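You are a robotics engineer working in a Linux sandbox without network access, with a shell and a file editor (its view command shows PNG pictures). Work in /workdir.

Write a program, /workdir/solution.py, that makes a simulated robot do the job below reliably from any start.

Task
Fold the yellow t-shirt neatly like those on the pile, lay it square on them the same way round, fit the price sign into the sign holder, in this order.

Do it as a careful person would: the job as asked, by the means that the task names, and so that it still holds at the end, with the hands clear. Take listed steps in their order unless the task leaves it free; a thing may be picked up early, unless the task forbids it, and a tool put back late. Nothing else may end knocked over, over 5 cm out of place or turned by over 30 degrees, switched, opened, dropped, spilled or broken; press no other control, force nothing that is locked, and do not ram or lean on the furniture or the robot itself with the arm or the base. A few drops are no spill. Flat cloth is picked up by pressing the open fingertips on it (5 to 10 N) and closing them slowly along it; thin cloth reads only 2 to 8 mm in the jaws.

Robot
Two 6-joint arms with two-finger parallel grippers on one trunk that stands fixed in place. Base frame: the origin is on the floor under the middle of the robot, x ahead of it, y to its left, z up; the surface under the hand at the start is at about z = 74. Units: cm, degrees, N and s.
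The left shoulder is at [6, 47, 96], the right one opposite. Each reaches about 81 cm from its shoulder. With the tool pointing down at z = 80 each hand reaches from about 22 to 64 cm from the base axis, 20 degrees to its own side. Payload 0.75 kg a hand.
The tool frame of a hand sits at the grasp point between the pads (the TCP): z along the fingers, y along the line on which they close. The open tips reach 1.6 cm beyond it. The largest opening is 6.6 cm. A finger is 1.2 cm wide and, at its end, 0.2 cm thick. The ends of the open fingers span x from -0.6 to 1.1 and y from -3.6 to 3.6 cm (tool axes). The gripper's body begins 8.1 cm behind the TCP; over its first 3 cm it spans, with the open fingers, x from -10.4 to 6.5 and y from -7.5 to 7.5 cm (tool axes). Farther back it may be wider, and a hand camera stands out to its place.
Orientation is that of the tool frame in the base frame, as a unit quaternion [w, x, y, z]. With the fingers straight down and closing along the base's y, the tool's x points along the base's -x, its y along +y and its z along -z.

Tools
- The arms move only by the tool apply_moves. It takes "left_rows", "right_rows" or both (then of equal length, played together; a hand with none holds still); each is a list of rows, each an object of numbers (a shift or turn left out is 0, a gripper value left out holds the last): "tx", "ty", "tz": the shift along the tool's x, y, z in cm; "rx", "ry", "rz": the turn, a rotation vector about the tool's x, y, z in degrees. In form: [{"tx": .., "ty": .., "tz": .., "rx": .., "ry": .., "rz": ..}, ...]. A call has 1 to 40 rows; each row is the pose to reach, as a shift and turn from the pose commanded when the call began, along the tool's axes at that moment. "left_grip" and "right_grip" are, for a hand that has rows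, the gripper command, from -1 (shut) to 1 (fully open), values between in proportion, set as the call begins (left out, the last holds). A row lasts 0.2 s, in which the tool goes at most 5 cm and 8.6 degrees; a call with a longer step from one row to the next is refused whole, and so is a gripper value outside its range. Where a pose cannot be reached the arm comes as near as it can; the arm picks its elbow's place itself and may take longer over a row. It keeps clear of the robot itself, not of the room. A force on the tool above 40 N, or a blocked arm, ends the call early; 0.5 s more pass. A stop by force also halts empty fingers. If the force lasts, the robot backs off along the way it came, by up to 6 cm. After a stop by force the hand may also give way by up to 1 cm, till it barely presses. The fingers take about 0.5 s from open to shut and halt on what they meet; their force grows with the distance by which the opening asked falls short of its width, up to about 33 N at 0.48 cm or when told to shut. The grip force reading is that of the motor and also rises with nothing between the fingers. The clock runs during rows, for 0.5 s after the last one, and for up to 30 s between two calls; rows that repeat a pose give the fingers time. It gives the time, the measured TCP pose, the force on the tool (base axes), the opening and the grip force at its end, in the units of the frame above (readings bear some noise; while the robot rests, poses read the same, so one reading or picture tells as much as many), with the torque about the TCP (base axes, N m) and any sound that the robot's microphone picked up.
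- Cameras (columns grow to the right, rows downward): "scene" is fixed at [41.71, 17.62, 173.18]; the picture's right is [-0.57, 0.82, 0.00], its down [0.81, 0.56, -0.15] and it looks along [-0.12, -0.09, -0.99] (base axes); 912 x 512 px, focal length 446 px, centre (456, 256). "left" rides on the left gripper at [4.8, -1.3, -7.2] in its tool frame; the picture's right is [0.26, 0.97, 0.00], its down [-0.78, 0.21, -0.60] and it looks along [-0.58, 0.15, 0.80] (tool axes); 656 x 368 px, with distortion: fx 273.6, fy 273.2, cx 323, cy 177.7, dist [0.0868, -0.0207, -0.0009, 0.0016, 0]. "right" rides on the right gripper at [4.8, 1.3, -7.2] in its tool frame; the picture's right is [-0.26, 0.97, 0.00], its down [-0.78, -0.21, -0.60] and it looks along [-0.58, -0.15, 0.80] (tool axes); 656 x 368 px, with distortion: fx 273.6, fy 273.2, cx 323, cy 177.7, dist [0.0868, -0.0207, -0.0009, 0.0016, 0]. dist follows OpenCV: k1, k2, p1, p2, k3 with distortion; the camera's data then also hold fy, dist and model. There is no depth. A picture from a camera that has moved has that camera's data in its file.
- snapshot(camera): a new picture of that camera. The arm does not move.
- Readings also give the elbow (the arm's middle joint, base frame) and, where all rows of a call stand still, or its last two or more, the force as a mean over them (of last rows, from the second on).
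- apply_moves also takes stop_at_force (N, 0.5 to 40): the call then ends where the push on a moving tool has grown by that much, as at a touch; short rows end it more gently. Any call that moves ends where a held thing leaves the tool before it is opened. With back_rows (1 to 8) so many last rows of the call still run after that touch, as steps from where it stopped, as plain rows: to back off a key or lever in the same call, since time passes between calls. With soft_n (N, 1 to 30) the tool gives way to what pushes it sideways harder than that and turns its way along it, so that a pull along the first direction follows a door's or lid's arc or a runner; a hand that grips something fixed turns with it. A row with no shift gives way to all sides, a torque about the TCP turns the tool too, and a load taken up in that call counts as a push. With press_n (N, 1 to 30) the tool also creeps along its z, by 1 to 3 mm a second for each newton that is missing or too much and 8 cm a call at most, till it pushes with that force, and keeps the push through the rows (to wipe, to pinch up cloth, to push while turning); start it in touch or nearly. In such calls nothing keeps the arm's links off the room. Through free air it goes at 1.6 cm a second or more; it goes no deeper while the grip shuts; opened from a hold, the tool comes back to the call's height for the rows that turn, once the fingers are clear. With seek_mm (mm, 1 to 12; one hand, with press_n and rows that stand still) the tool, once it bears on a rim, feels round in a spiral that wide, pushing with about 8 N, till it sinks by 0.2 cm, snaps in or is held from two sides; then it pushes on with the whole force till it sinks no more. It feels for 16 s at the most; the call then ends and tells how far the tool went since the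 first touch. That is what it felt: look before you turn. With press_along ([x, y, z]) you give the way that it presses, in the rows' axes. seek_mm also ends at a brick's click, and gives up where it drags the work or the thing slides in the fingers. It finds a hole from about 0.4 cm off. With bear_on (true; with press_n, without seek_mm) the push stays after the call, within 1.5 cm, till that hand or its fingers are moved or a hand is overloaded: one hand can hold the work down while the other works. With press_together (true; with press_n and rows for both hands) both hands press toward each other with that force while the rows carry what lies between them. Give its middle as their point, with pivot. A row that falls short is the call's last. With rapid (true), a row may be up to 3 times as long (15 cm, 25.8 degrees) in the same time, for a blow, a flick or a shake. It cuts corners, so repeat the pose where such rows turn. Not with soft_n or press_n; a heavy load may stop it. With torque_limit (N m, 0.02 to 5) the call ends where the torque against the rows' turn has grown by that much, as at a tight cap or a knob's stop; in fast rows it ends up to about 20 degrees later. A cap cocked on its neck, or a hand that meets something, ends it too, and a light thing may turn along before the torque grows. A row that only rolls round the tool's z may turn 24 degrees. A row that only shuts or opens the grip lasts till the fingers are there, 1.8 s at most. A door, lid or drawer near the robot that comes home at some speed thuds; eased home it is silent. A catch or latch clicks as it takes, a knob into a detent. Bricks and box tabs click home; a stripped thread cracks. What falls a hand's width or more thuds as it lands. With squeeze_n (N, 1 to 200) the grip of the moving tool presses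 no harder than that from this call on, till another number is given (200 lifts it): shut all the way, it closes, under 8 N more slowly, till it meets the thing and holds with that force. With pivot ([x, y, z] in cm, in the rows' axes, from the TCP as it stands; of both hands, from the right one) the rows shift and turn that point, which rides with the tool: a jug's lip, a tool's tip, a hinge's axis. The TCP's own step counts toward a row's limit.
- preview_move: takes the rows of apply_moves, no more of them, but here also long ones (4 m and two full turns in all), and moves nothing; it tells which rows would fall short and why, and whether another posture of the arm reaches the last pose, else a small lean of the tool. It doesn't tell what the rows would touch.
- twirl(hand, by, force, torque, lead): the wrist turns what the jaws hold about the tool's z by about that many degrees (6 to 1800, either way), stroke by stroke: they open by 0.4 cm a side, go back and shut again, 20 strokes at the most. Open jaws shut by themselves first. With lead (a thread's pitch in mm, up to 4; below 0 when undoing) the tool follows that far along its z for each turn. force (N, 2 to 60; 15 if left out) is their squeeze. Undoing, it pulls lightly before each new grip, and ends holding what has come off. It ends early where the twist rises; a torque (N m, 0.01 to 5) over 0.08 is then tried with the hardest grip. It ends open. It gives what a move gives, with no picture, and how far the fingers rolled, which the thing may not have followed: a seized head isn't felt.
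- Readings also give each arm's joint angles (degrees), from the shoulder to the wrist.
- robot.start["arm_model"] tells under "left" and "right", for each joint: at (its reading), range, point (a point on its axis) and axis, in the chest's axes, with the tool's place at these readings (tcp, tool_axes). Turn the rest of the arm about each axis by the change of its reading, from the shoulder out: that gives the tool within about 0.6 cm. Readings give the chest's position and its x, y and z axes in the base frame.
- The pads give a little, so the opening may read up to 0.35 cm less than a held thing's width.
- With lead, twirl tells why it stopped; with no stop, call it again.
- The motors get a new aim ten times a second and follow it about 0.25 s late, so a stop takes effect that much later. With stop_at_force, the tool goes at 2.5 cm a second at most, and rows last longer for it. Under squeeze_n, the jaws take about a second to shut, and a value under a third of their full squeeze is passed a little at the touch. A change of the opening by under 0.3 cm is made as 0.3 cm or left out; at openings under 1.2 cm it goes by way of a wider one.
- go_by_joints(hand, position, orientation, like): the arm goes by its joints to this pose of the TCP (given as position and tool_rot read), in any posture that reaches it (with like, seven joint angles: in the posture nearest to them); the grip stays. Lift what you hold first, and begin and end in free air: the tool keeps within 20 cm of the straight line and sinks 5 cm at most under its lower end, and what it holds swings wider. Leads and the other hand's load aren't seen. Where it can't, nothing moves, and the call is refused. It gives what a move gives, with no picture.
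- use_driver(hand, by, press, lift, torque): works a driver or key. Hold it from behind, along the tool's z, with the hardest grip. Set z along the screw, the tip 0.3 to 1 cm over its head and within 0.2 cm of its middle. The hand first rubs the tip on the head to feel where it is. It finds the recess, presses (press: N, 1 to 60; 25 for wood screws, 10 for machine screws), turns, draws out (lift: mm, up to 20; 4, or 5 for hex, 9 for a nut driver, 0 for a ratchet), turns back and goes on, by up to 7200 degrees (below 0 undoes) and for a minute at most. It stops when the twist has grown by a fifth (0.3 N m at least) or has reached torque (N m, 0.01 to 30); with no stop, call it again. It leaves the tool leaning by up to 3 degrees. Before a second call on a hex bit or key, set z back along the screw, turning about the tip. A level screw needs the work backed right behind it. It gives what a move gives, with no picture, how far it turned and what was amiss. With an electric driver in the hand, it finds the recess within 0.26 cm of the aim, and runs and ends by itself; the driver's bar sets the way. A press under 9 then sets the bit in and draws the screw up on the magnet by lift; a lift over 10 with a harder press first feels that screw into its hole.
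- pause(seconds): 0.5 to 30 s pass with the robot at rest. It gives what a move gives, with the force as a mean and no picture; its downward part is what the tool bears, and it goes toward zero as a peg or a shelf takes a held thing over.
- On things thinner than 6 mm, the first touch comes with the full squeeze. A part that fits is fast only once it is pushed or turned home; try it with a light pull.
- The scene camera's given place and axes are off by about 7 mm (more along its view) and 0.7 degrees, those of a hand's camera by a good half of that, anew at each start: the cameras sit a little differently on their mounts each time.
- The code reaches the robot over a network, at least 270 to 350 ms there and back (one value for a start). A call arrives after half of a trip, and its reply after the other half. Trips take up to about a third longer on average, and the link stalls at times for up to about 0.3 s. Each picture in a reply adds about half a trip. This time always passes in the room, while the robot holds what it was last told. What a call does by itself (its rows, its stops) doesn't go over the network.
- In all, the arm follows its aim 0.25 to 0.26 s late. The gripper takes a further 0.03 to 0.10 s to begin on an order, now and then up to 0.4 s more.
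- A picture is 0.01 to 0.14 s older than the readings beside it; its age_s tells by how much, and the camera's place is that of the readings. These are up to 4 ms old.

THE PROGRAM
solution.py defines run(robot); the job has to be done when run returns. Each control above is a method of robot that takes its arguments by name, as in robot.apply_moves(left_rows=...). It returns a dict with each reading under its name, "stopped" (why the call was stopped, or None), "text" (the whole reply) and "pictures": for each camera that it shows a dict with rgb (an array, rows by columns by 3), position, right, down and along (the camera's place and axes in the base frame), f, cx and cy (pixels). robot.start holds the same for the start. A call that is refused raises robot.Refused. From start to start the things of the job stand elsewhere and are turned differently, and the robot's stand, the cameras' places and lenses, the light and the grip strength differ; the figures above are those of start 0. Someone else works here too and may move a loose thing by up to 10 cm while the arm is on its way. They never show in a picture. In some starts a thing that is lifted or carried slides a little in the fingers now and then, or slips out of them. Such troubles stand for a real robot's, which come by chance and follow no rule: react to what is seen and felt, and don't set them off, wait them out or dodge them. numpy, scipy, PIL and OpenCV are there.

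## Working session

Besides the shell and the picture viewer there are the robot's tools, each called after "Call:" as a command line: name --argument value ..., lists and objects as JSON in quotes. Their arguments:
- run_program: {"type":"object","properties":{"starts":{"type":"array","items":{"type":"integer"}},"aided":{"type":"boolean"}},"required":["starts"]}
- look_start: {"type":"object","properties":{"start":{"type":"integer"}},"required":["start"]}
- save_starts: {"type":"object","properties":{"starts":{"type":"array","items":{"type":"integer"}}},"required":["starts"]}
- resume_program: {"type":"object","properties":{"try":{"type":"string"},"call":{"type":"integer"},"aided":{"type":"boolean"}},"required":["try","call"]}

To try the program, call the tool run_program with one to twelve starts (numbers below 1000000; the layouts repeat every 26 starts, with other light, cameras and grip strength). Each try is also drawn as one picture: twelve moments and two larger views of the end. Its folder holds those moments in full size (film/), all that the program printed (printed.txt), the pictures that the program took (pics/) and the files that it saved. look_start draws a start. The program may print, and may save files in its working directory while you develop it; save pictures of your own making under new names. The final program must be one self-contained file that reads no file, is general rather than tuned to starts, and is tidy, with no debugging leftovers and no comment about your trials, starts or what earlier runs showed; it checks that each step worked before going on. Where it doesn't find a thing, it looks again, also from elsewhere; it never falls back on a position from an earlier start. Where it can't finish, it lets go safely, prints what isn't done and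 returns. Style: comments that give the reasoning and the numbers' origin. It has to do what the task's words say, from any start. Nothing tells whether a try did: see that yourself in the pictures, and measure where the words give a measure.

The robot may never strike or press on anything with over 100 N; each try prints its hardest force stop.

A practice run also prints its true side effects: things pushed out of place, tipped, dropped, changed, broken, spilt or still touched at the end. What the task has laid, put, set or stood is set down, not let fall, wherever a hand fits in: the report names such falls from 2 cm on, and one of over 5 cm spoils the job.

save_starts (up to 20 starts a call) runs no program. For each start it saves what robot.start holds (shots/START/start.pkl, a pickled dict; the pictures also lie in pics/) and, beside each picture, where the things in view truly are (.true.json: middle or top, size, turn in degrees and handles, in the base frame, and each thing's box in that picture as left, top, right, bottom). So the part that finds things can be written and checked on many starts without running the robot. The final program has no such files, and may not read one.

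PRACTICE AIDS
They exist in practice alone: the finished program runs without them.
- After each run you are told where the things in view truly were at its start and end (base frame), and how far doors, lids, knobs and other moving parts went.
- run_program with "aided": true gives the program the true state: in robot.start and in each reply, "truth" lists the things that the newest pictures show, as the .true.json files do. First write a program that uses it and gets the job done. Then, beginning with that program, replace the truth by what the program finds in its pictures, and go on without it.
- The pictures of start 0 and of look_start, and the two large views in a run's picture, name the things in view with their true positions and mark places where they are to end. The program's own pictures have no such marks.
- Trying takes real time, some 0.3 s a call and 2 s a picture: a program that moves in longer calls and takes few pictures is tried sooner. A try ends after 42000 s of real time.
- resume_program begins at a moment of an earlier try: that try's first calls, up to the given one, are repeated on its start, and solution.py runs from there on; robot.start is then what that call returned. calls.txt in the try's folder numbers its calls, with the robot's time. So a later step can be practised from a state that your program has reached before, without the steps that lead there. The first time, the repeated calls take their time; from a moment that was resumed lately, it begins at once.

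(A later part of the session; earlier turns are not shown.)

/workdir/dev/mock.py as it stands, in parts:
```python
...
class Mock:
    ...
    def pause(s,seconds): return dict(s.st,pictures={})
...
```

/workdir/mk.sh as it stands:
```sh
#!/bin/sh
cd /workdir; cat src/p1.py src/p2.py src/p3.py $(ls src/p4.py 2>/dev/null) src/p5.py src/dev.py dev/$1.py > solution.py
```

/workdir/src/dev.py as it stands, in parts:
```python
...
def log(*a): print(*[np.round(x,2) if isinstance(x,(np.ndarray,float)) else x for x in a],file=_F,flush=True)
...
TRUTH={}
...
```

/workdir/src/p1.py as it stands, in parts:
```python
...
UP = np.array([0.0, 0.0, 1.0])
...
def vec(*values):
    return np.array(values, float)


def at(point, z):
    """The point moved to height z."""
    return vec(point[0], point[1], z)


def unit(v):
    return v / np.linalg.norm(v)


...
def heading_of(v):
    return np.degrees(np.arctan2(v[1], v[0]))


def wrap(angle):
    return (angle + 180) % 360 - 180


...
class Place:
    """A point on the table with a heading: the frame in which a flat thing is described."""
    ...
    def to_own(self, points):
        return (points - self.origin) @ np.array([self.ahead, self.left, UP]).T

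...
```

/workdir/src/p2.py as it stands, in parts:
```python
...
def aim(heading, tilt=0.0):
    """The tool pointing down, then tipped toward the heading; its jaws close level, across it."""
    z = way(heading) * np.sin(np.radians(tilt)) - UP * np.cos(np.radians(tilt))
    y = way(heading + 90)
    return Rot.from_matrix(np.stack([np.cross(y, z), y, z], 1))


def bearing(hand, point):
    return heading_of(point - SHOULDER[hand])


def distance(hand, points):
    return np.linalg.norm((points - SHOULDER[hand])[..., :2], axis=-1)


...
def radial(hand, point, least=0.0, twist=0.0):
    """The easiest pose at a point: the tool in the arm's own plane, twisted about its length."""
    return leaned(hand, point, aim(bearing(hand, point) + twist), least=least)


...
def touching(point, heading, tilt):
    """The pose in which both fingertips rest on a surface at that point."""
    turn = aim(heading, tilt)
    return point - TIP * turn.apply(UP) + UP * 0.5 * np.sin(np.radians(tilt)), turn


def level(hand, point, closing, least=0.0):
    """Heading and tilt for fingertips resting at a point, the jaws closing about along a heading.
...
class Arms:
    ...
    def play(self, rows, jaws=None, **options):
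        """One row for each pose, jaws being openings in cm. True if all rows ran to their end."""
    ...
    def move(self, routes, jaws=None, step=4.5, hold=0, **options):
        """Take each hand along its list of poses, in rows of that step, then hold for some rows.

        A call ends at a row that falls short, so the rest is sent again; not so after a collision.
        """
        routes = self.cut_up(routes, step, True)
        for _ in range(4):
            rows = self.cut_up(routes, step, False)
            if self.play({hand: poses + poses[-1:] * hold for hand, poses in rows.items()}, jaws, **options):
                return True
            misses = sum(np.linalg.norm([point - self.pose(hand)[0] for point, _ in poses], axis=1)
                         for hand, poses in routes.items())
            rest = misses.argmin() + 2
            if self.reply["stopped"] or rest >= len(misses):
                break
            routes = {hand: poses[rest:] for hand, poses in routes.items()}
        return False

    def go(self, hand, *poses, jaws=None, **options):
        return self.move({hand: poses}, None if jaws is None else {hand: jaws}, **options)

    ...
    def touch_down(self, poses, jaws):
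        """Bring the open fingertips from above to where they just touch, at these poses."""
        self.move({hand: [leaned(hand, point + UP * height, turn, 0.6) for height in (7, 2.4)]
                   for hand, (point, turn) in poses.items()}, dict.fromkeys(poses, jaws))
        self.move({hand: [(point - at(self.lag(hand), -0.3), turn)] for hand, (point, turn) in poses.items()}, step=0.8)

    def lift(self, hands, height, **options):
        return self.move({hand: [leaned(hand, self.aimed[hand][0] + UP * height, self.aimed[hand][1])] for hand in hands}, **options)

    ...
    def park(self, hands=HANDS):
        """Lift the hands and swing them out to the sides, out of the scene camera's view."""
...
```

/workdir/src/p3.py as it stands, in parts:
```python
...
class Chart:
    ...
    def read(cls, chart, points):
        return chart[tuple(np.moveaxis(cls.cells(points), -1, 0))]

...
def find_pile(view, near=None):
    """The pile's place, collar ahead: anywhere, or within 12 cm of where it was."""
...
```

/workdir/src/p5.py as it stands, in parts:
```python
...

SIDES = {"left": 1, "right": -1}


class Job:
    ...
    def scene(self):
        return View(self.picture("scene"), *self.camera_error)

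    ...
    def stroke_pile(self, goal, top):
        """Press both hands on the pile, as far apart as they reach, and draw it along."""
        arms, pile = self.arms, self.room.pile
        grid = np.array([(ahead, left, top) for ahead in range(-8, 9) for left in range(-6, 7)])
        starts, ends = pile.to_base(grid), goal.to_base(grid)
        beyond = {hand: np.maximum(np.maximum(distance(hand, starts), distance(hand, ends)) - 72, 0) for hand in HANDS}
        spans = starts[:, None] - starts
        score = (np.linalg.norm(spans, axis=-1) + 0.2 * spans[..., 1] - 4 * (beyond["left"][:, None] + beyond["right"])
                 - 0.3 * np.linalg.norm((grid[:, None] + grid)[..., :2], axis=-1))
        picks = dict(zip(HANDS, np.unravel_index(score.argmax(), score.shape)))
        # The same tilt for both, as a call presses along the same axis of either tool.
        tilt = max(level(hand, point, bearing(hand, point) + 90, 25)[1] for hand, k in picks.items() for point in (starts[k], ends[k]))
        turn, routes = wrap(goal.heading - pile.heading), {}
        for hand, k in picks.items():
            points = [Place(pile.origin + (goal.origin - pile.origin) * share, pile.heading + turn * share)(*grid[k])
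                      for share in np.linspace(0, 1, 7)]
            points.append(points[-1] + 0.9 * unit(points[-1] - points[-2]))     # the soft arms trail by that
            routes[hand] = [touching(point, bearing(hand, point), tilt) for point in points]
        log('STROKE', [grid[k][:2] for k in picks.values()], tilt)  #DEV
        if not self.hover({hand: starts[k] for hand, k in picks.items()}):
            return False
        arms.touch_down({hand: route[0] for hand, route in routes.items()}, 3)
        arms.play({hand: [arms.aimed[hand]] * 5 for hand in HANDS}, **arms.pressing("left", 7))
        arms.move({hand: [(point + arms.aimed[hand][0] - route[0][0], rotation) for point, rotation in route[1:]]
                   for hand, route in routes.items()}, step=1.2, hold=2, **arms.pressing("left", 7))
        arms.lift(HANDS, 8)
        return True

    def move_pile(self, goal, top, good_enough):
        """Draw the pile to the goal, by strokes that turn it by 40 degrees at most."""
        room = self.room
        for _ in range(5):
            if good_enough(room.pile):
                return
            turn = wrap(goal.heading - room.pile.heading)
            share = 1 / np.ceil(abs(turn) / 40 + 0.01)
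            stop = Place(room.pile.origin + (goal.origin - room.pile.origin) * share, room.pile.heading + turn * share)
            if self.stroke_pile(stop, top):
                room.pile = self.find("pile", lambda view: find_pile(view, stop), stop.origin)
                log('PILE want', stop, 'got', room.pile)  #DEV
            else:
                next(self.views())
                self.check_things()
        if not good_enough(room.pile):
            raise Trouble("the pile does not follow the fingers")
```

```bash
cd /workdir; grep -A7 STROKE runs/025_start2/log.txt | grep "stroke_pile" | cut -c1-300;  grep -A7 STROKE runs/025_start25/log.txt | grep "stroke_pile" | head -8| cut -c1-300; ls runs/025_start23/film
```

```text
[20 stroke_pile t=42.9 w=47] l [ 46.1 -12.5  81.6] e[-0.3  0.2 -0.5] F[0 0 1] o3.01 g0.1 q[41  0 34  0] | r [ 61.8 -25.8  81.8] e[-0.1 -0.1 -0.3] F[1 0 2] o3.01 g0.0 q[91  0  9  0] 
[21 stroke_pile t=44.4 w=49] l [ 46.4 -13.   80.3] e[-0.3 -0.   0.3] F[-6  9  9] o3.01 g0.0 q[39  1 33  0] | r [ 61.8 -25.8  79.9] e[-0.2 -0.2 -0.1] F[-6 -3  8] o3.01 g0.0 q[91 -1  6  1] 
[22 stroke_pile t=46.3 w=54] l [ 46.6 -12.9  79.7] e[-0.   0.  -0.3] F[-4  7  7] o2.98 g0.1 q[38  1 32  0] | r [ 61.8 -25.8  79.4] e[-0.3 -0.2 -0.6] F[-5 -2  5] o3.01 g0.0 q[91 -1  6  1] 
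[23 stroke_pile t=48.8 w=60] l [44.7 -7.3 76.4] e[ 0.  -3.4 -3.3] F[ 3 -7  1] o3.01 g0.4 q[66  0 17  0] | r [ 59.3 -24.   79.6] e[ 4.4 -2.5  0.2] F[6 0 7] o2.98 g0.1 q[ 98 -13   0  12] ["right hand out of reach, approached as far as the arm can: row 8 (row 8: the arm can't take that pose from this p
[34 stroke_pile t=70.1 w=87] l [ 42.1 -11.8  81.7] e[-0.2  0.1 -0.5] F[ 1 -1  1] o3.01 g0.1 q[42  0 46  0] | r [ 58.8 -23.3  82. ] e[-0.1 -0.  -0.2] F[1 0 1] o3.01 g0.0 q[88  0 23  0] 
[35 stroke_pile t=71.6 w=89] l [ 42.2 -11.9  80.1] e[-0.3  0.   0. ] F[-5  9  8] o3.01 g0.1 q[41  1 44  0] | r [ 58.8 -23.3  79.8] e[-0.1 -0.  -0.3] F[0 0 1] o3.01 g0.0 q[89  0 20  0] 
[36 stroke_pile t=73.5 w=93] l [ 42.3 -12.   80. ] e[-0.2 -0.1 -0.2] F[-3  2  6] o3.01 g0.8 q[41  1 43  0] | r [ 59.  -23.2  79.6] e[ 0.1  0.  -0.5] F[-3 -1  8] o3.01 g0.0 q[89  0 19  0] 
[37 stroke_pile t=77.2 w=102] l [44.6 -5.  79.8] e[-0.5 -0.9 -0.2] F[ 1 -8  9] o3.04 g1.7 q[66  1 30  0] | r [ 56.  -22.1  79.5] e[ 0.7 -0.7 -0.1] F[ 6 -1  7] o3.04 g1.1 q[95 -1 15  1] 
[45 stroke_pile t=94.0 w=120] l [44.4 -4.9 81.6] e[-0.2  0.1 -0.5] F[0 0 2] o3.01 g0.1 q[76  0 16  1] | r [ 55.  -22.8  82. ] e[-0.1 -0.1 -0.1] F[1 1 2] o3.01 g0.0 q[105  -1   2   1] 
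[46 stroke_pile t=95.6 w=122] l [44.4 -4.9 79.9] e[-0.4  0.2 -0.1] F[-4  4  7] o3.01 g0.1 q[76  0 14  1] | r [ 54.9 -22.8  79.6] e[-0.3 -0.2 -0.4] F[-3 -1  4] o3.01 g0.1 q[105  -1  -1   1] 
[47 stroke_pile t=97.4 w=126] l [44.5 -5.  79.8] e[-0.3  0.1 -0.2] F[-7  8  8] o3.01 g0.7 q[76  0 14  1] | r [ 55.1 -22.8  79.6] e[-0.2 -0.2 -0.4] F[-4 -2  7] o3.01 g0.6 q[105  -1  -2   0] 
[48 stroke_pile t=101.4 w=134] l [ 46.8 -13.6  79.9] e[ 0.3 -0.   0.1] F[-7 10  8] o3.01 g0.1 q[33  1 34  0] | r [ 62.8 -25.7  79.5] e[ 0.1  0.4 -0. ] F[-6  0  8] o2.98 g0.1 q[90  0  5 -1] 
[20 stroke_pile t=38.9 w=43] l [57.5  3.8 81.7] e[ 0.1  0.1 -0.5] F[ 2 -2  0] o3.01 g0.1 q[59  3 31 -1] | r [64.2 -8.6 81.7] e[-0.4 -0.3 -0.5] F[1 1 2] o3.01 g0.1 q[46  0 38  0] 
[21 stroke_pile t=40.4 w=44] l [57.5  3.9 79.5] e[ 0.1  0.2 -0.6] F[1 0 1] o3.01 g0.0 q[60  3 28 -1] | r [64.7 -8.3 79.4] e[-0.5 -0.2 -0.7] F[-8 -5  4] o3.01 g0.1 q[42  0 38  0] 
[22 stroke_pile t=42.2 w=48] l [57.6  3.8 79. ] e[ 0.1  0.2 -1. ] F[-2  3  5] o3.01 g0.0 q[60  3 27 -1] | r [64.8 -8.3 79. ] e[-0.3 -0.2 -1.1] F[-8 -7  8] o2.98 g0.0 q[41  0 37  0] 
[23 stroke_pile t=45.1 w=54] l [60.5  1.2 78.9] e[-0.3 -0.6 -0.1] F[-9  6  8] o2.98 g0.0 q[38  2 38  0] | r [ 59.7 -12.2  78.9] e[ 0.6  0.5 -0.1] F[8 5 8] o2.98 g0.0 q[75  2 17 -1] 
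[31 stroke_pile t=60.5 w=72] l [56.5  3.7 81.6] e[-0.   0.3 -0.5] F[ 0 -1  0] o3.01 g0.0 q[73  5 11 -3] | r [ 67.8 -15.2  81.4] e[-0.2 -0.1 -0.6] F[1 1 1] o3.01 g0.1 q[61  1 17 -1] 
[32 stroke_pile t=62.1 w=74] l [56.4  3.6 79.1] e[-0.1  0.4 -0.8] F[-3  3  3] o3.01 g1.1 q[73  4  9 -2] | r [ 67.8 -15.2  79.2] e[-0.4 -0.3 -0.8] F[-4 -2  4] o3.01 g0.0 q[60  1 15 -1] 
[33 stroke_pile t=64.0 w=78] l [56.4  3.4 78.8] e[-0.2  0.1 -1.2] F[-3  2  4] o3.01 g0.1 q[72  3  9 -1] | r [ 67.9 -15.1  78.8] e[-0.2 -0.2 -1.2] F[-3 -2  6] o3.01 g0.1 q[60  1 14 -1] 
[42 stroke_pile t=82.9 w=101] l [56.9  3.5 81.6] e[ 0.   0.1 -0.5] F[ 1 -1  2] o3.01 g0.0 q[71  3 13 -2] | r [ 68.  -15.4  81.4] e[ 0.   0.  -0.6] F[1 0 1] o3.01 g0.1 q[60  0 18  0] 
00_0s.png
01_11s.png
02_20s.png
03_30s.png
04_39s.png
05_55s.png
06_72s.png
07_83s.png
08_99s.png
09_114s.png
10_136s.png
11_145s.png
```

View /workdir/runs/025_start23/film.png

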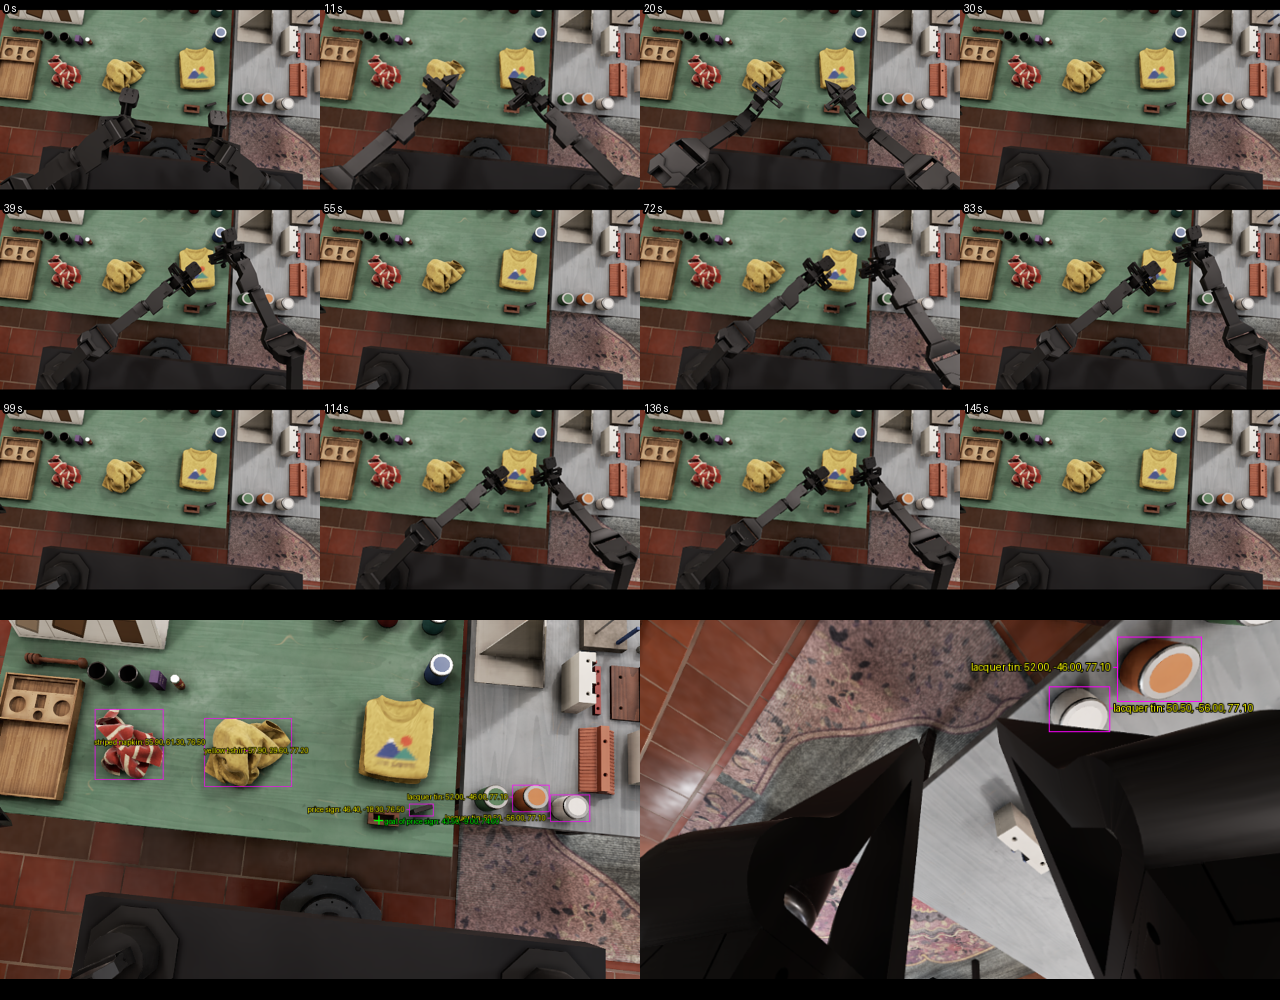

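```bash
cd /workdir; python3 - <<'EOF'
p='/workdir/src/p5.py'; s=open(p).read()
a=s.index('        # The same tilt for both'); b=s.index('        turn, routes = wrap')
s=s[:a]+'''        tilts = {hand: max(level(hand, point, bearing(hand, point) + 90, 15)[1] for point in (starts[k], ends[k]))
                 for hand, k in picks.items()}
        pressing = {"press_n": PRESS, "press_along": aim(0, np.mean(list(tilts.values()))).inv().apply(-UP).tolist()}
'''+s[b:]
s=s.replace("bearing(hand, point), tilt) for point in points]","bearing(hand, point), tilts[hand]) for point in points]").replace("picks.values()], tilt)","picks.values()], tilts)")
s=s.replace('**arms.pressing("left", 7))','**pressing)').replace("distance(hand, ends)) - 72, 0)","distance(hand, ends)) - 70.5, 0)")
s=s.replace('SIDES = {"left": 1, "right": -1}','SIDES = {"left": 1, "right": -1}\nPRESS = 15')
s=s.replace("for _ in range(5):","for _ in range(4):")
open(p,'w').write(s)
EOF
./mk.sh e17; timeout 300 python3 dev/mock.py 23; grep "STROKE\|REACH" /tmp/mock/log.txt | head -3; tail -8 runs/016_start24/calls.txt | cut -c1-150
```

```text
EXC Trouble('the pile does not follow the fingers')
23 ok 76.8 []
STROKE [array([-8.,  6.]), array([ 2., -6.])] {'left': np.float64(47.5), 'right': np.float64(35.0)}
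STROKE [array([-8.,  6.]), array([ 2., -6.])] {'left': np.float64(47.5), 'right': np.float64(35.0)}
STROKE [array([-8.,  6.]), array([ 2., -6.])] {'left': np.float64(47.5), 'right': np.float64(35.0)}
45 116.7 s snapshot
46 120.2 s apply_moves
47 120.5 s snapshot
48 123.7 s apply_moves
49 124.7 s apply_moves
50 126.0 s apply_moves
51 130.4 s apply_moves
52 130.7 s snapshot
```

Call:
run_program --starts '[2,18,23,25]' --aided true

```text
start 2: the program ran to its end; ended at 132 s after 63 calls; force stops 0; side effects: fair pile was pushed out of place; picture: runs/026_start2/film.png
truly, at the start (base frame, cm): yellow t-shirt middle [53.9, 14.6, 77.2], its own corners (two of the hem, then the upper outer ends) [[45.9, 12.1, 74.2], [52.5, 14.8, 74.2], [60.0, 5.0, 74.1], [47.2, 21.2, 74.1]], the middle of its top edge [61.9, 13.2, 74.5], 19% lying open; price sign middle [37.7, -30.6, 76.5], turned -76.0 degrees; sign holder top [33.5, -19.0, 74.6], turned -90.0 degrees; folded yellow t-shirt middle [55.6, -19.7, 77.1], turned -88.0 degrees; folded yellow t-shirt middle [55.5, -19.4, 75.0], turned -91.0 degrees; lacquer tin middle [41.0, -46.0, 77.1], turned 0.0 degrees; lacquer tin middle [42.0, -56.0, 77.1], turned 0.0 degrees
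truly, at the end (base frame, cm): yellow t-shirt middle [53.9, 14.6, 77.2], its own corners (two of the hem, then the upper outer ends) [[45.9, 12.1, 74.2], [52.5, 14.8, 74.2], [60.0, 5.0, 74.1], [47.2, 21.2, 74.1]], the middle of its top edge [61.9, 13.2, 74.5], 19% lying open; price sign middle [37.7, -30.6, 76.5], turned -76.0 degrees; sign holder top [33.5, -19.0, 74.6], turned -90.0 degrees; lacquer tin middle [40.5, -66.0, 77.1], turned 0.0 degrees; lacquer tin middle [42.0, -56.0, 77.1], turned 0.0 degrees; striped napkin middle [45.9, 51.3, 76.5], its own corners [[38.1, 52.8, 74.1], [42.0, 45.0, 74.2], [41.5, 42.2, 74.1], [56.1, 55.6, 75.0]], 19% lying open; lacquer tin middle [41.0, -46.0, 77.1], turned 0.0 degrees
to (50.9 -13.6 h-18.4) got (50.8 -13.1 h-17.5)
EXC Trouble('the pile does not follow the fingers')

start 18: the program ran to its end; ended at 115 s after 62 calls; force stops 0; side effects: fair pile was pushed out of place; picture: runs/026_start18/film.png
truly, at the start (base frame, cm): yellow t-shirt middle [56.0, 39.6, 77.2], its own corners (two of the hem, then the upper outer ends) [[47.8, 38.0, 74.2], [54.7, 40.0, 74.2], [61.0, 29.4, 74.1], [50.0, 46.9, 74.1]], the middle of its top edge [63.8, 37.3, 74.5], 19% lying open; price sign middle [50.3, -12.3, 76.5], turned -67.0 degrees; sign holder top [43.5, 1.0, 74.6], turned -90.0 degrees; lacquer tin middle [51.0, -26.0, 77.1], turned 0.0 degrees; folded yellow t-shirt middle [65.9, 6.9, 77.1], turned -109.0 degrees; folded yellow t-shirt middle [65.7, 7.5, 75.0], turned -112.0 degrees; lacquer tin middle [52.0, -36.0, 77.1], turned 0.0 degrees
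truly, at the end (base frame, cm): yellow t-shirt middle [56.0, 39.6, 77.2], its own corners (two of the hem, then the upper outer ends) [[47.8, 38.0, 74.2], [54.7, 40.0, 74.2], [61.0, 29.4, 74.1], [50.0, 46.9, 74.1]], the middle of its top edge [63.8, 37.3, 74.5], 19% lying open; price sign middle [47.7, -13.4, 74.6], turned -67.0 degrees; sign holder top [43.5, 1.0, 74.6], turned -90.0 degrees; lacquer tin middle [50.5, -46.0, 77.1], turned 0.0 degrees; striped napkin middle [55.9, 71.3, 76.5], its own corners [[48.1, 72.8, 74.1], [52.1, 65.0, 74.2], [51.5, 62.2, 74.1], [66.1, 75.6, 75.0]], 19% lying open
EXC Trouble('the pile does not follow the fingers')

start 23: the program ran to its end; ended at 126 s after 68 calls; force stops 0; side effects: fair pile was pushed out of place; picture: runs/026_start23/film.png
truly, at the start (base frame, cm): yellow t-shirt middle [57.9, 29.6, 77.2], its own corners (two of the hem, then the upper outer ends) [[49.6, 29.2, 74.2], [56.7, 30.1, 74.2], [61.4, 18.7, 74.1], [53.1, 37.7, 74.1]], the middle of its top edge [65.3, 26.2, 74.5], 19% lying open; price sign middle [46.4, -18.3, 76.5], turned -68.0 degrees; sign holder top [43.5, -9.0, 74.6], turned -90.0 degrees
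truly, at the end (base frame, cm): yellow t-shirt middle [57.9, 29.6, 77.2], its own corners (two of the hem, then the upper outer ends) [[49.6, 29.2, 74.2], [56.7, 30.1, 74.2], [61.4, 18.7, 74.1], [53.1, 37.7, 74.1]], the middle of its top edge [65.3, 26.2, 74.5], 19% lying open; price sign middle [46.4, -18.3, 76.5], turned -68.0 degrees; sign holder top [43.5, -9.0, 74.6], turned -90.0 degrees; lacquer tin middle [50.5, -56.0, 77.1], turned 0.0 degrees; striped napkin middle [55.9, 61.3, 76.5], its own corners [[48.1, 62.8, 74.1], [52.0, 55.0, 74.2], [51.5, 52.2, 74.1], [66.1, 65.6, 75.0]], 19% lying open; lacquer tin middle [52.0, -46.0, 77.1], turned 0.0 degrees
EXC Trouble('the pile does not follow the fingers')

start 25: the program ran to its end; ended at 119 s after 64 calls; force stops 0; side effects: fair pile was pushed out of place; picture: runs/026_start25/film.png
truly, at the start (base frame, cm): yellow t-shirt middle [57.1, 24.5, 77.2], its own corners (two of the hem, then the upper outer ends) [[48.9, 25.7, 74.2], [56.0, 25.3, 74.2], [58.5, 13.2, 74.1], [54.0, 33.3, 74.1]], the middle of its top edge [63.7, 19.8, 74.5], 19% lying open; price sign middle [46.6, -17.8, 76.5], turned -70.0 degrees; sign holder top [43.5, -4.0, 74.6], turned -90.0 degrees; lacquer tin middle [51.0, -31.0, 77.1], turned 0.0 degrees
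truly, at the end (base frame, cm): yellow t-shirt middle [57.1, 24.5, 77.2], its own corners (two of the hem, then the upper outer ends) [[48.9, 25.7, 74.2], [56.0, 25.3, 74.2], [58.5, 13.2, 74.1], [54.0, 33.3, 74.1]], the middle of its top edge [63.7, 19.8, 74.5], 19% lying open; price sign middle [46.6, -17.8, 76.5], turned -70.0 degrees; sign holder top [43.5, -4.0, 74.6], turned -90.0 degrees; lacquer tin middle [50.5, -51.0, 77.1], turned 0.0 degrees; striped napkin middle [55.9, 66.3, 76.5], its own corners [[48.1, 67.8, 74.1], [52.1, 60.0, 74.2], [51.5, 57.2, 74.1], [66.1, 70.6, 75.0]], 19% lying open; lacquer tin middle [52.0, -41.0, 77.1], turned 0.0 degrees
EXC Trouble('the pile does not follow the fingers')
```

```bash
cd /workdir; for n in 2 18 23 25; do echo == $n; grep "PLAN\|SURVEY\|STROKE\|PILE" runs/026_start$n/log.txt | sed 's/np.float64//g' | cut -c1-150; done; grep -A9 STROKE runs/026_start23/log.txt | grep stroke_pile | head -10 | cut -c1-330
```

```text
== 2
SURVEY (33.6 -19.2 h88.7) (37.6 -30.8 h105.7) (54.9 -19.6 h-0.4) edge 24.75
PLAN -4.95 right (50.9 -13.6 h-18.4)
STROKE [array([-8.,  6.]), array([ 8., -6.])] {'left': (42.5), 'right': (15.0)}
PILE want (50.9 -13.6 h-18.4) got (50.4 -15.1 h-22.1)
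STROKE [array([-8.,  6.]), array([ 8., -6.])] {'left': (20.0), 'right': (15.0)}
PILE want (50.9 -13.6 h-18.4) got (50.8 -13.1 h-17.5)
STROKE [array([-8.,  6.]), array([ 8., -6.])] {'left': (42.5), 'right': (15.0)}
STROKE [array([-8.,  6.]), array([ 8., -6.])] {'left': (42.5), 'right': (15.0)}
STROKE [array([-8.,  6.]), array([ 8., -6.])] {'left': (42.5), 'right': (15.0)}
STROKE [array([-8.,  6.]), array([ 8., -6.])] {'left': (42.5), 'right': (15.0)}
    j.move_pile(j.home,PILE_TOP,lambda p:p.near(j.home,*MAY_STAY)); print('to',j.home,'got',r.pile)
== 18
SURVEY (43.7 0.7 h89.6) (50.7 -12.5 h111.5) (65.5 7.2 h-22.2) edge 35.0
PLAN 20.53 right (61.5 4.2 h-97.2)
STROKE [array([-4.,  6.]), array([-4., -6.])] {'left': (32.5), 'right': (45.0)}
PILE want (63.5 5.7 h-59.7) got (66.9 4.8 h-37.3)
STROKE [array([-8.,  6.]), array([ 4., -6.])] {'left': (27.5), 'right': (47.5)}
PILE want (64.2 4.5 h-67.2) got (67.5 3.2 h-49.3)
STROKE [array([-8.,  6.]), array([ 8., -6.])] {'left': (35.0), 'right': (47.5)}
PILE want (64.5 3.7 h-73.2) got (68.6 1.8 h-56.6)
STROKE [array([-8.,  2.]), array([ 8., -6.])] {'left': (35.0), 'right': (42.5)}
PILE want (65.1 3.0 h-76.9) got (64.6 2.7 h-74.4)
    j.move_pile(g,PILE_TOP,lambda p:p.near(g,1.2,6)); print('to',g,'got',r.pile)
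== 23
SURVEY (44.0 -9.3 h90.6) (47.2 -19.1 h114.5) (66.1 -10.1 h8.3) edge 35.5
PLAN 4.23 right (63.1 -11.1 h-51.7)
STROKE [array([-8.,  6.]), array([ 2., -6.])] {'left': (45.0), 'right': (32.5)}
PILE want (64.6 -10.6 h-21.7) got (63.2 -11.4 h-11.1)
STROKE [array([-8.,  6.]), array([ 8., -6.])] {'left': (40.0), 'right': (32.5)}
PILE want (63.2 -11.3 h-31.4) got (62.7 -11.9 h-36.3)
STROKE [array([-8.,  6.]), array([ 8., -6.])] {'left': (47.5), 'right': (17.5)}
PILE want (63.1 -11.1 h-51.7) got (61.5 -12.1 h-47.0)
STROKE [array([-8.,  6.]), array([ 8., -6.])] {'left': (47.5), 'right': (15.0)}
PILE want (63.1 -11.1 h-51.7) got (61.9 -11.9 h-43.4)
    j.move_pile(g,PILE_TOP,lambda p:p.near(g,1.2,6)); print('to',g,'got',r.pile)
== 25
SURVEY (44.5 -3.5 h90.0) (47.5 -17.0 h109.5) (64.8 -1.1 h22.7) edge 35.5
PLAN 13.2 right (62.8 -11.1 h-52.3)
STROKE [array([-6.,  6.]), array([-3., -6.])] {'left': (32.5), 'right': (32.5)}
PILE want (63.8 -6.1 h-14.8) got (62.8 -6.6 h-15.7)
STROKE [array([-8.,  6.]), array([ 8., -6.])] {'left': (47.5), 'right': (35.0)}
PILE want (62.8 -11.1 h-52.3) got (60.7 -10.5 h-44.1)
STROKE [array([-8.,  6.]), array([ 8., -6.])] {'left': (47.5), 'right': (15.0)}
PILE want (62.8 -11.1 h-52.3) got (61.0 -10.7 h-43.9)
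STROKE [array([-8.,  6.]), array([ 8., -6.])] {'left': (47.5), 'right': (15.0)}
PILE want (62.8 -11.1 h-52.3) got (61.0 -10.9 h-44.8)
    j.move_pile(g,PILE_TOP,lambda p:p.near(g,1.2,6)); print('to',g,'got',r.pile)
[20 stroke_pile t=40.4 w=44] l [56.5 -4.2 81.3] e[-0.1  0.4 -0.8] F[ 2 -2  1] o3.0 g0.2 q[45  0 28  0] | r [ 67.7 -16.   81.5] e[-0.2 -0.2 -0.7] F[2 1 2] o3.0 g0.1 q[41 -1 46  0] 
[21 stroke_pile t=41.9 w=46] l [56.5 -4.4 78.8] e[-0.2  0.6 -1.1] F[-5  6  2] o3.0 g0.0 q[42  0 28  0] | r [ 67.7 -15.8  79.5] e[-0.4 -0.3 -0.7] F[-8 -5  5] o3.0 g0.0 q[40 -1 45  1] 
[22 stroke_pile t=43.8 w=50] l [57.1 -5.2 78.5] e[ 0.3 -0.3 -1.5] F[-4  6  9] o3.0 g0.1 q[38  0 27  1] | r [ 68.1 -15.6  79.2] e[ 0.  -0.1 -0.9] F[-3 -2 14] o3.0 g0.1 q[40 -1 42  1] 
[23 stroke_pile t=46.5 w=57] l [60.2 -2.1 78.6] e[ 0.4 -0.7  0. ] F[-3  4 15] o3.0 g0.0 q[40  0 25  1] | r [ 63.8 -17.5  79.2] e[ 1.3 -0.7  0. ] F[15  2 12] o3.0 g0.0 q[67 -1 26  0] 
[24 stroke_pile t=47.8 w=59] l [59.1 -1.2 79.8] e[-1.   1.  -6.7] F[ 1  1 -2] o3.0 g0.1 q[39  0 34  1] | r [ 61.7 -17.6  81.3] e[-2.1 -0.  -5.9] F[-1  1 -2] o3.0 g0.0 q[67 -1 37  0] 
[31 stroke_pile t=62.4 w=73] l [55.8 -2.8 81.5] e[-0.2  0.4 -0.7] F[ 1 -1  1] o3.0 g0.1 q[46  1 34  0] | r [ 68.8 -19.   81.9] e[-0.1 -0.2 -0.3] F[0 0 2] o3.0 g0.1 q[43 -1 45  0] 
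[32 stroke_pile t=63.9 w=75] l [56.  -3.2 79.1] e[-0.1  0.6 -0.9] F[-4  5  1] o3.0 g0.1 q[42  0 34  0] | r [ 68.7 -18.8  79.7] e[-0.3 -0.2 -0.4] F[-4 -3  1] o3.0 g0.0 q[43 -2 43  1] 
[33 stroke_pile t=65.8 w=80] l [56.3 -3.6 78.7] e[ 0.2  0.1 -1.4] F[-10  11  13] o3.0 g0.0 q[41  0 33  0] | r [ 69.2 -18.7  79.2] e[ 0.1 -0.1 -0.9] F[-6 -4 13] o2.96 g0.0 q[43 -1 40  0] 
[34 stroke_pile t=68.0 w=85] l [58.  -3.1 78.6] e[-2.  -1.8 -0. ] F[-7  3 12] o3.04 g1.1 q[36  1 34  0] | r [ 67.2 -20.8  79.3] e[ 1.9 -0.1  0. ] F[14  2 13] o2.96 g0.1 q[60 -2 30  1] ['left hand out of reach, approached as far as the arm can: row 6 (row 6: joint 2 at its end (1 is at the shoulder); short by 0.3 cm and 0.0 degre
[35 stroke_pile t=69.3 w=88] l [58.7 -2.4 78.6] e[-1.3 -1.1 -0. ] F[-7 -1 13] o3.08 g2.1 q[36  0 34  1] | r [ 66.4 -20.9  79.2] e[ 1.2 -0.2  0. ] F[12  1 13] o2.96 g0.1 q[61 -1 32  0] ['left hand out of reach, approached as far as the arm can: row 2 (row 2: joint 2 at its end (1 is at the shoulder); short by 0.1 cm and 0.0 degre
```

```bash
cd /workdir
cat > dev/e18.py <<'EOF'
def main(robot):
    robot.start=dict(robot.pause(seconds=0.5)); j=Job(robot); b=j.arms; b.park(); j.scene()
    def pile():
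        t=max(TRUTH['folded yellow t-shirt'],key=lambda t:t['centre'][2]) if 'folded yellow t-shirt' in TRUTH else None
        return Place(vec(*t['centre']),t['yaw']+90) if t else None
    def report(tag):
        TRUTH.pop('folded yellow t-shirt',None); b.park(); v=j.scene(); P=pile(); t=TRUTH['yellow t-shirt'][0]; F=find_pile(v)
        log('STATE',tag,P,F,t); P=P or F
        log('   REL',P.to_own(np.array(t['own_corners']+[t['neck'],t['centre']]))[:,:2].ravel()); return P
    def drag(hand,start,d,force,jaws=3):
        tilt=max(level(hand,p,bearing(hand,p)+90,10)[1] for p in (start,start+d))
        b.go(hand,radial(hand,at(start,93))); b.touch_down({hand:touching(start,bearing(hand,start),tilt)},jaws)
        b.play({hand:[b.aimed[hand]]*6},**b.pressing(hand,force)); off=b.aimed[hand][0]-touching(start,bearing(hand,start),tilt)[0]
        p,R=touching(start+d,bearing(hand,start),tilt); b.go(hand,(p+off,R),step=1,hold=1,**b.pressing(hand,force)); b.lift([hand],8)
    def push(hand,start,d):
        h=heading_of(d); hd=bearing(hand,start)+np.clip(wrap(h-bearing(hand,start)),-30,30); tilt=max(level(hand,p,hd+90,20)[1] for p in (start,start+d))
        b.go(hand,radial(hand,at(start,93))); b.go(hand,touching(start+UP*5,hd,tilt),touching(start,hd,tilt),jaws=0,step=2.5)
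        b.go(hand,touching(start+d,hd,tilt),step=1,hold=1); b.go(hand,touching(start+d-unit(d)*2,hd,tilt),step=2); b.lift([hand],10)
    P=report('start')
    drag('left',P(0,0,80.5),vec(3,-7,0),8); P=report('drag')
    push('right',P(-2,-12,75.6),P.left*9); P=report('push')
EOF
./mk.sh e18
```

```text
(no output)
```

Call:
resume_program --try "016_start24" --call 52 --aided true

```text
start 24: the program ran to its end; ended at 173 s after 22 calls; force stops 0; side effects: none; picture: runs/027_start24/film.png
truly, at the start (base frame, cm): yellow t-shirt middle [50.4, 37.1, 77.2], its own corners (two of the hem, then the upper outer ends) [[42.1, 37.0, 74.2], [49.2, 37.7, 74.2], [53.4, 26.1, 74.1], [46.0, 45.3, 74.1]], the middle of its top edge [57.7, 33.3, 74.5], 19% lying open; price sign middle [44.4, -10.8, 76.5], turned -124.0 degrees; sign holder top [33.5, 1.0, 74.6], turned -90.0 degrees; folded yellow t-shirt middle [55.8, 6.0, 77.1], turned -88.0 degrees; lacquer tin middle [41.0, -26.0, 77.1], turned 0.0 degrees; folded yellow t-shirt middle [55.7, 6.4, 75.0], turned -90.0 degrees; lacquer tin middle [42.0, -36.0, 77.1], turned 0.0 degrees
truly, at the end (base frame, cm): yellow t-shirt middle [56.9, 5.5, 78.6], its own corners (two of the hem, then the upper outer ends) [[63.6, 0.5, 77.1], [63.0, -0.8, 75.6], [57.6, 4.7, 80.4], [57.9, 5.4, 78.8]], the middle of its top edge [68.7, 4.2, 79.2], 23% lying open; price sign middle [44.4, -10.8, 76.5], turned -124.0 degrees; sign holder top [33.5, 1.0, 74.6], turned -90.0 degrees; striped napkin middle [45.9, 71.3, 76.5], its own corners [[38.1, 72.8, 74.1], [42.1, 65.0, 74.2], [41.5, 62.2, 74.1], [56.1, 75.6, 75.0]], 19% lying open; lacquer tin middle [40.5, -46.0, 77.1], turned 0.0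 degrees; lacquer tin middle [42.0, -36.0, 77.1], turned 0.0 degrees
EXC AttributeError("'NoneType' object has no attribute 'to_own'")
```

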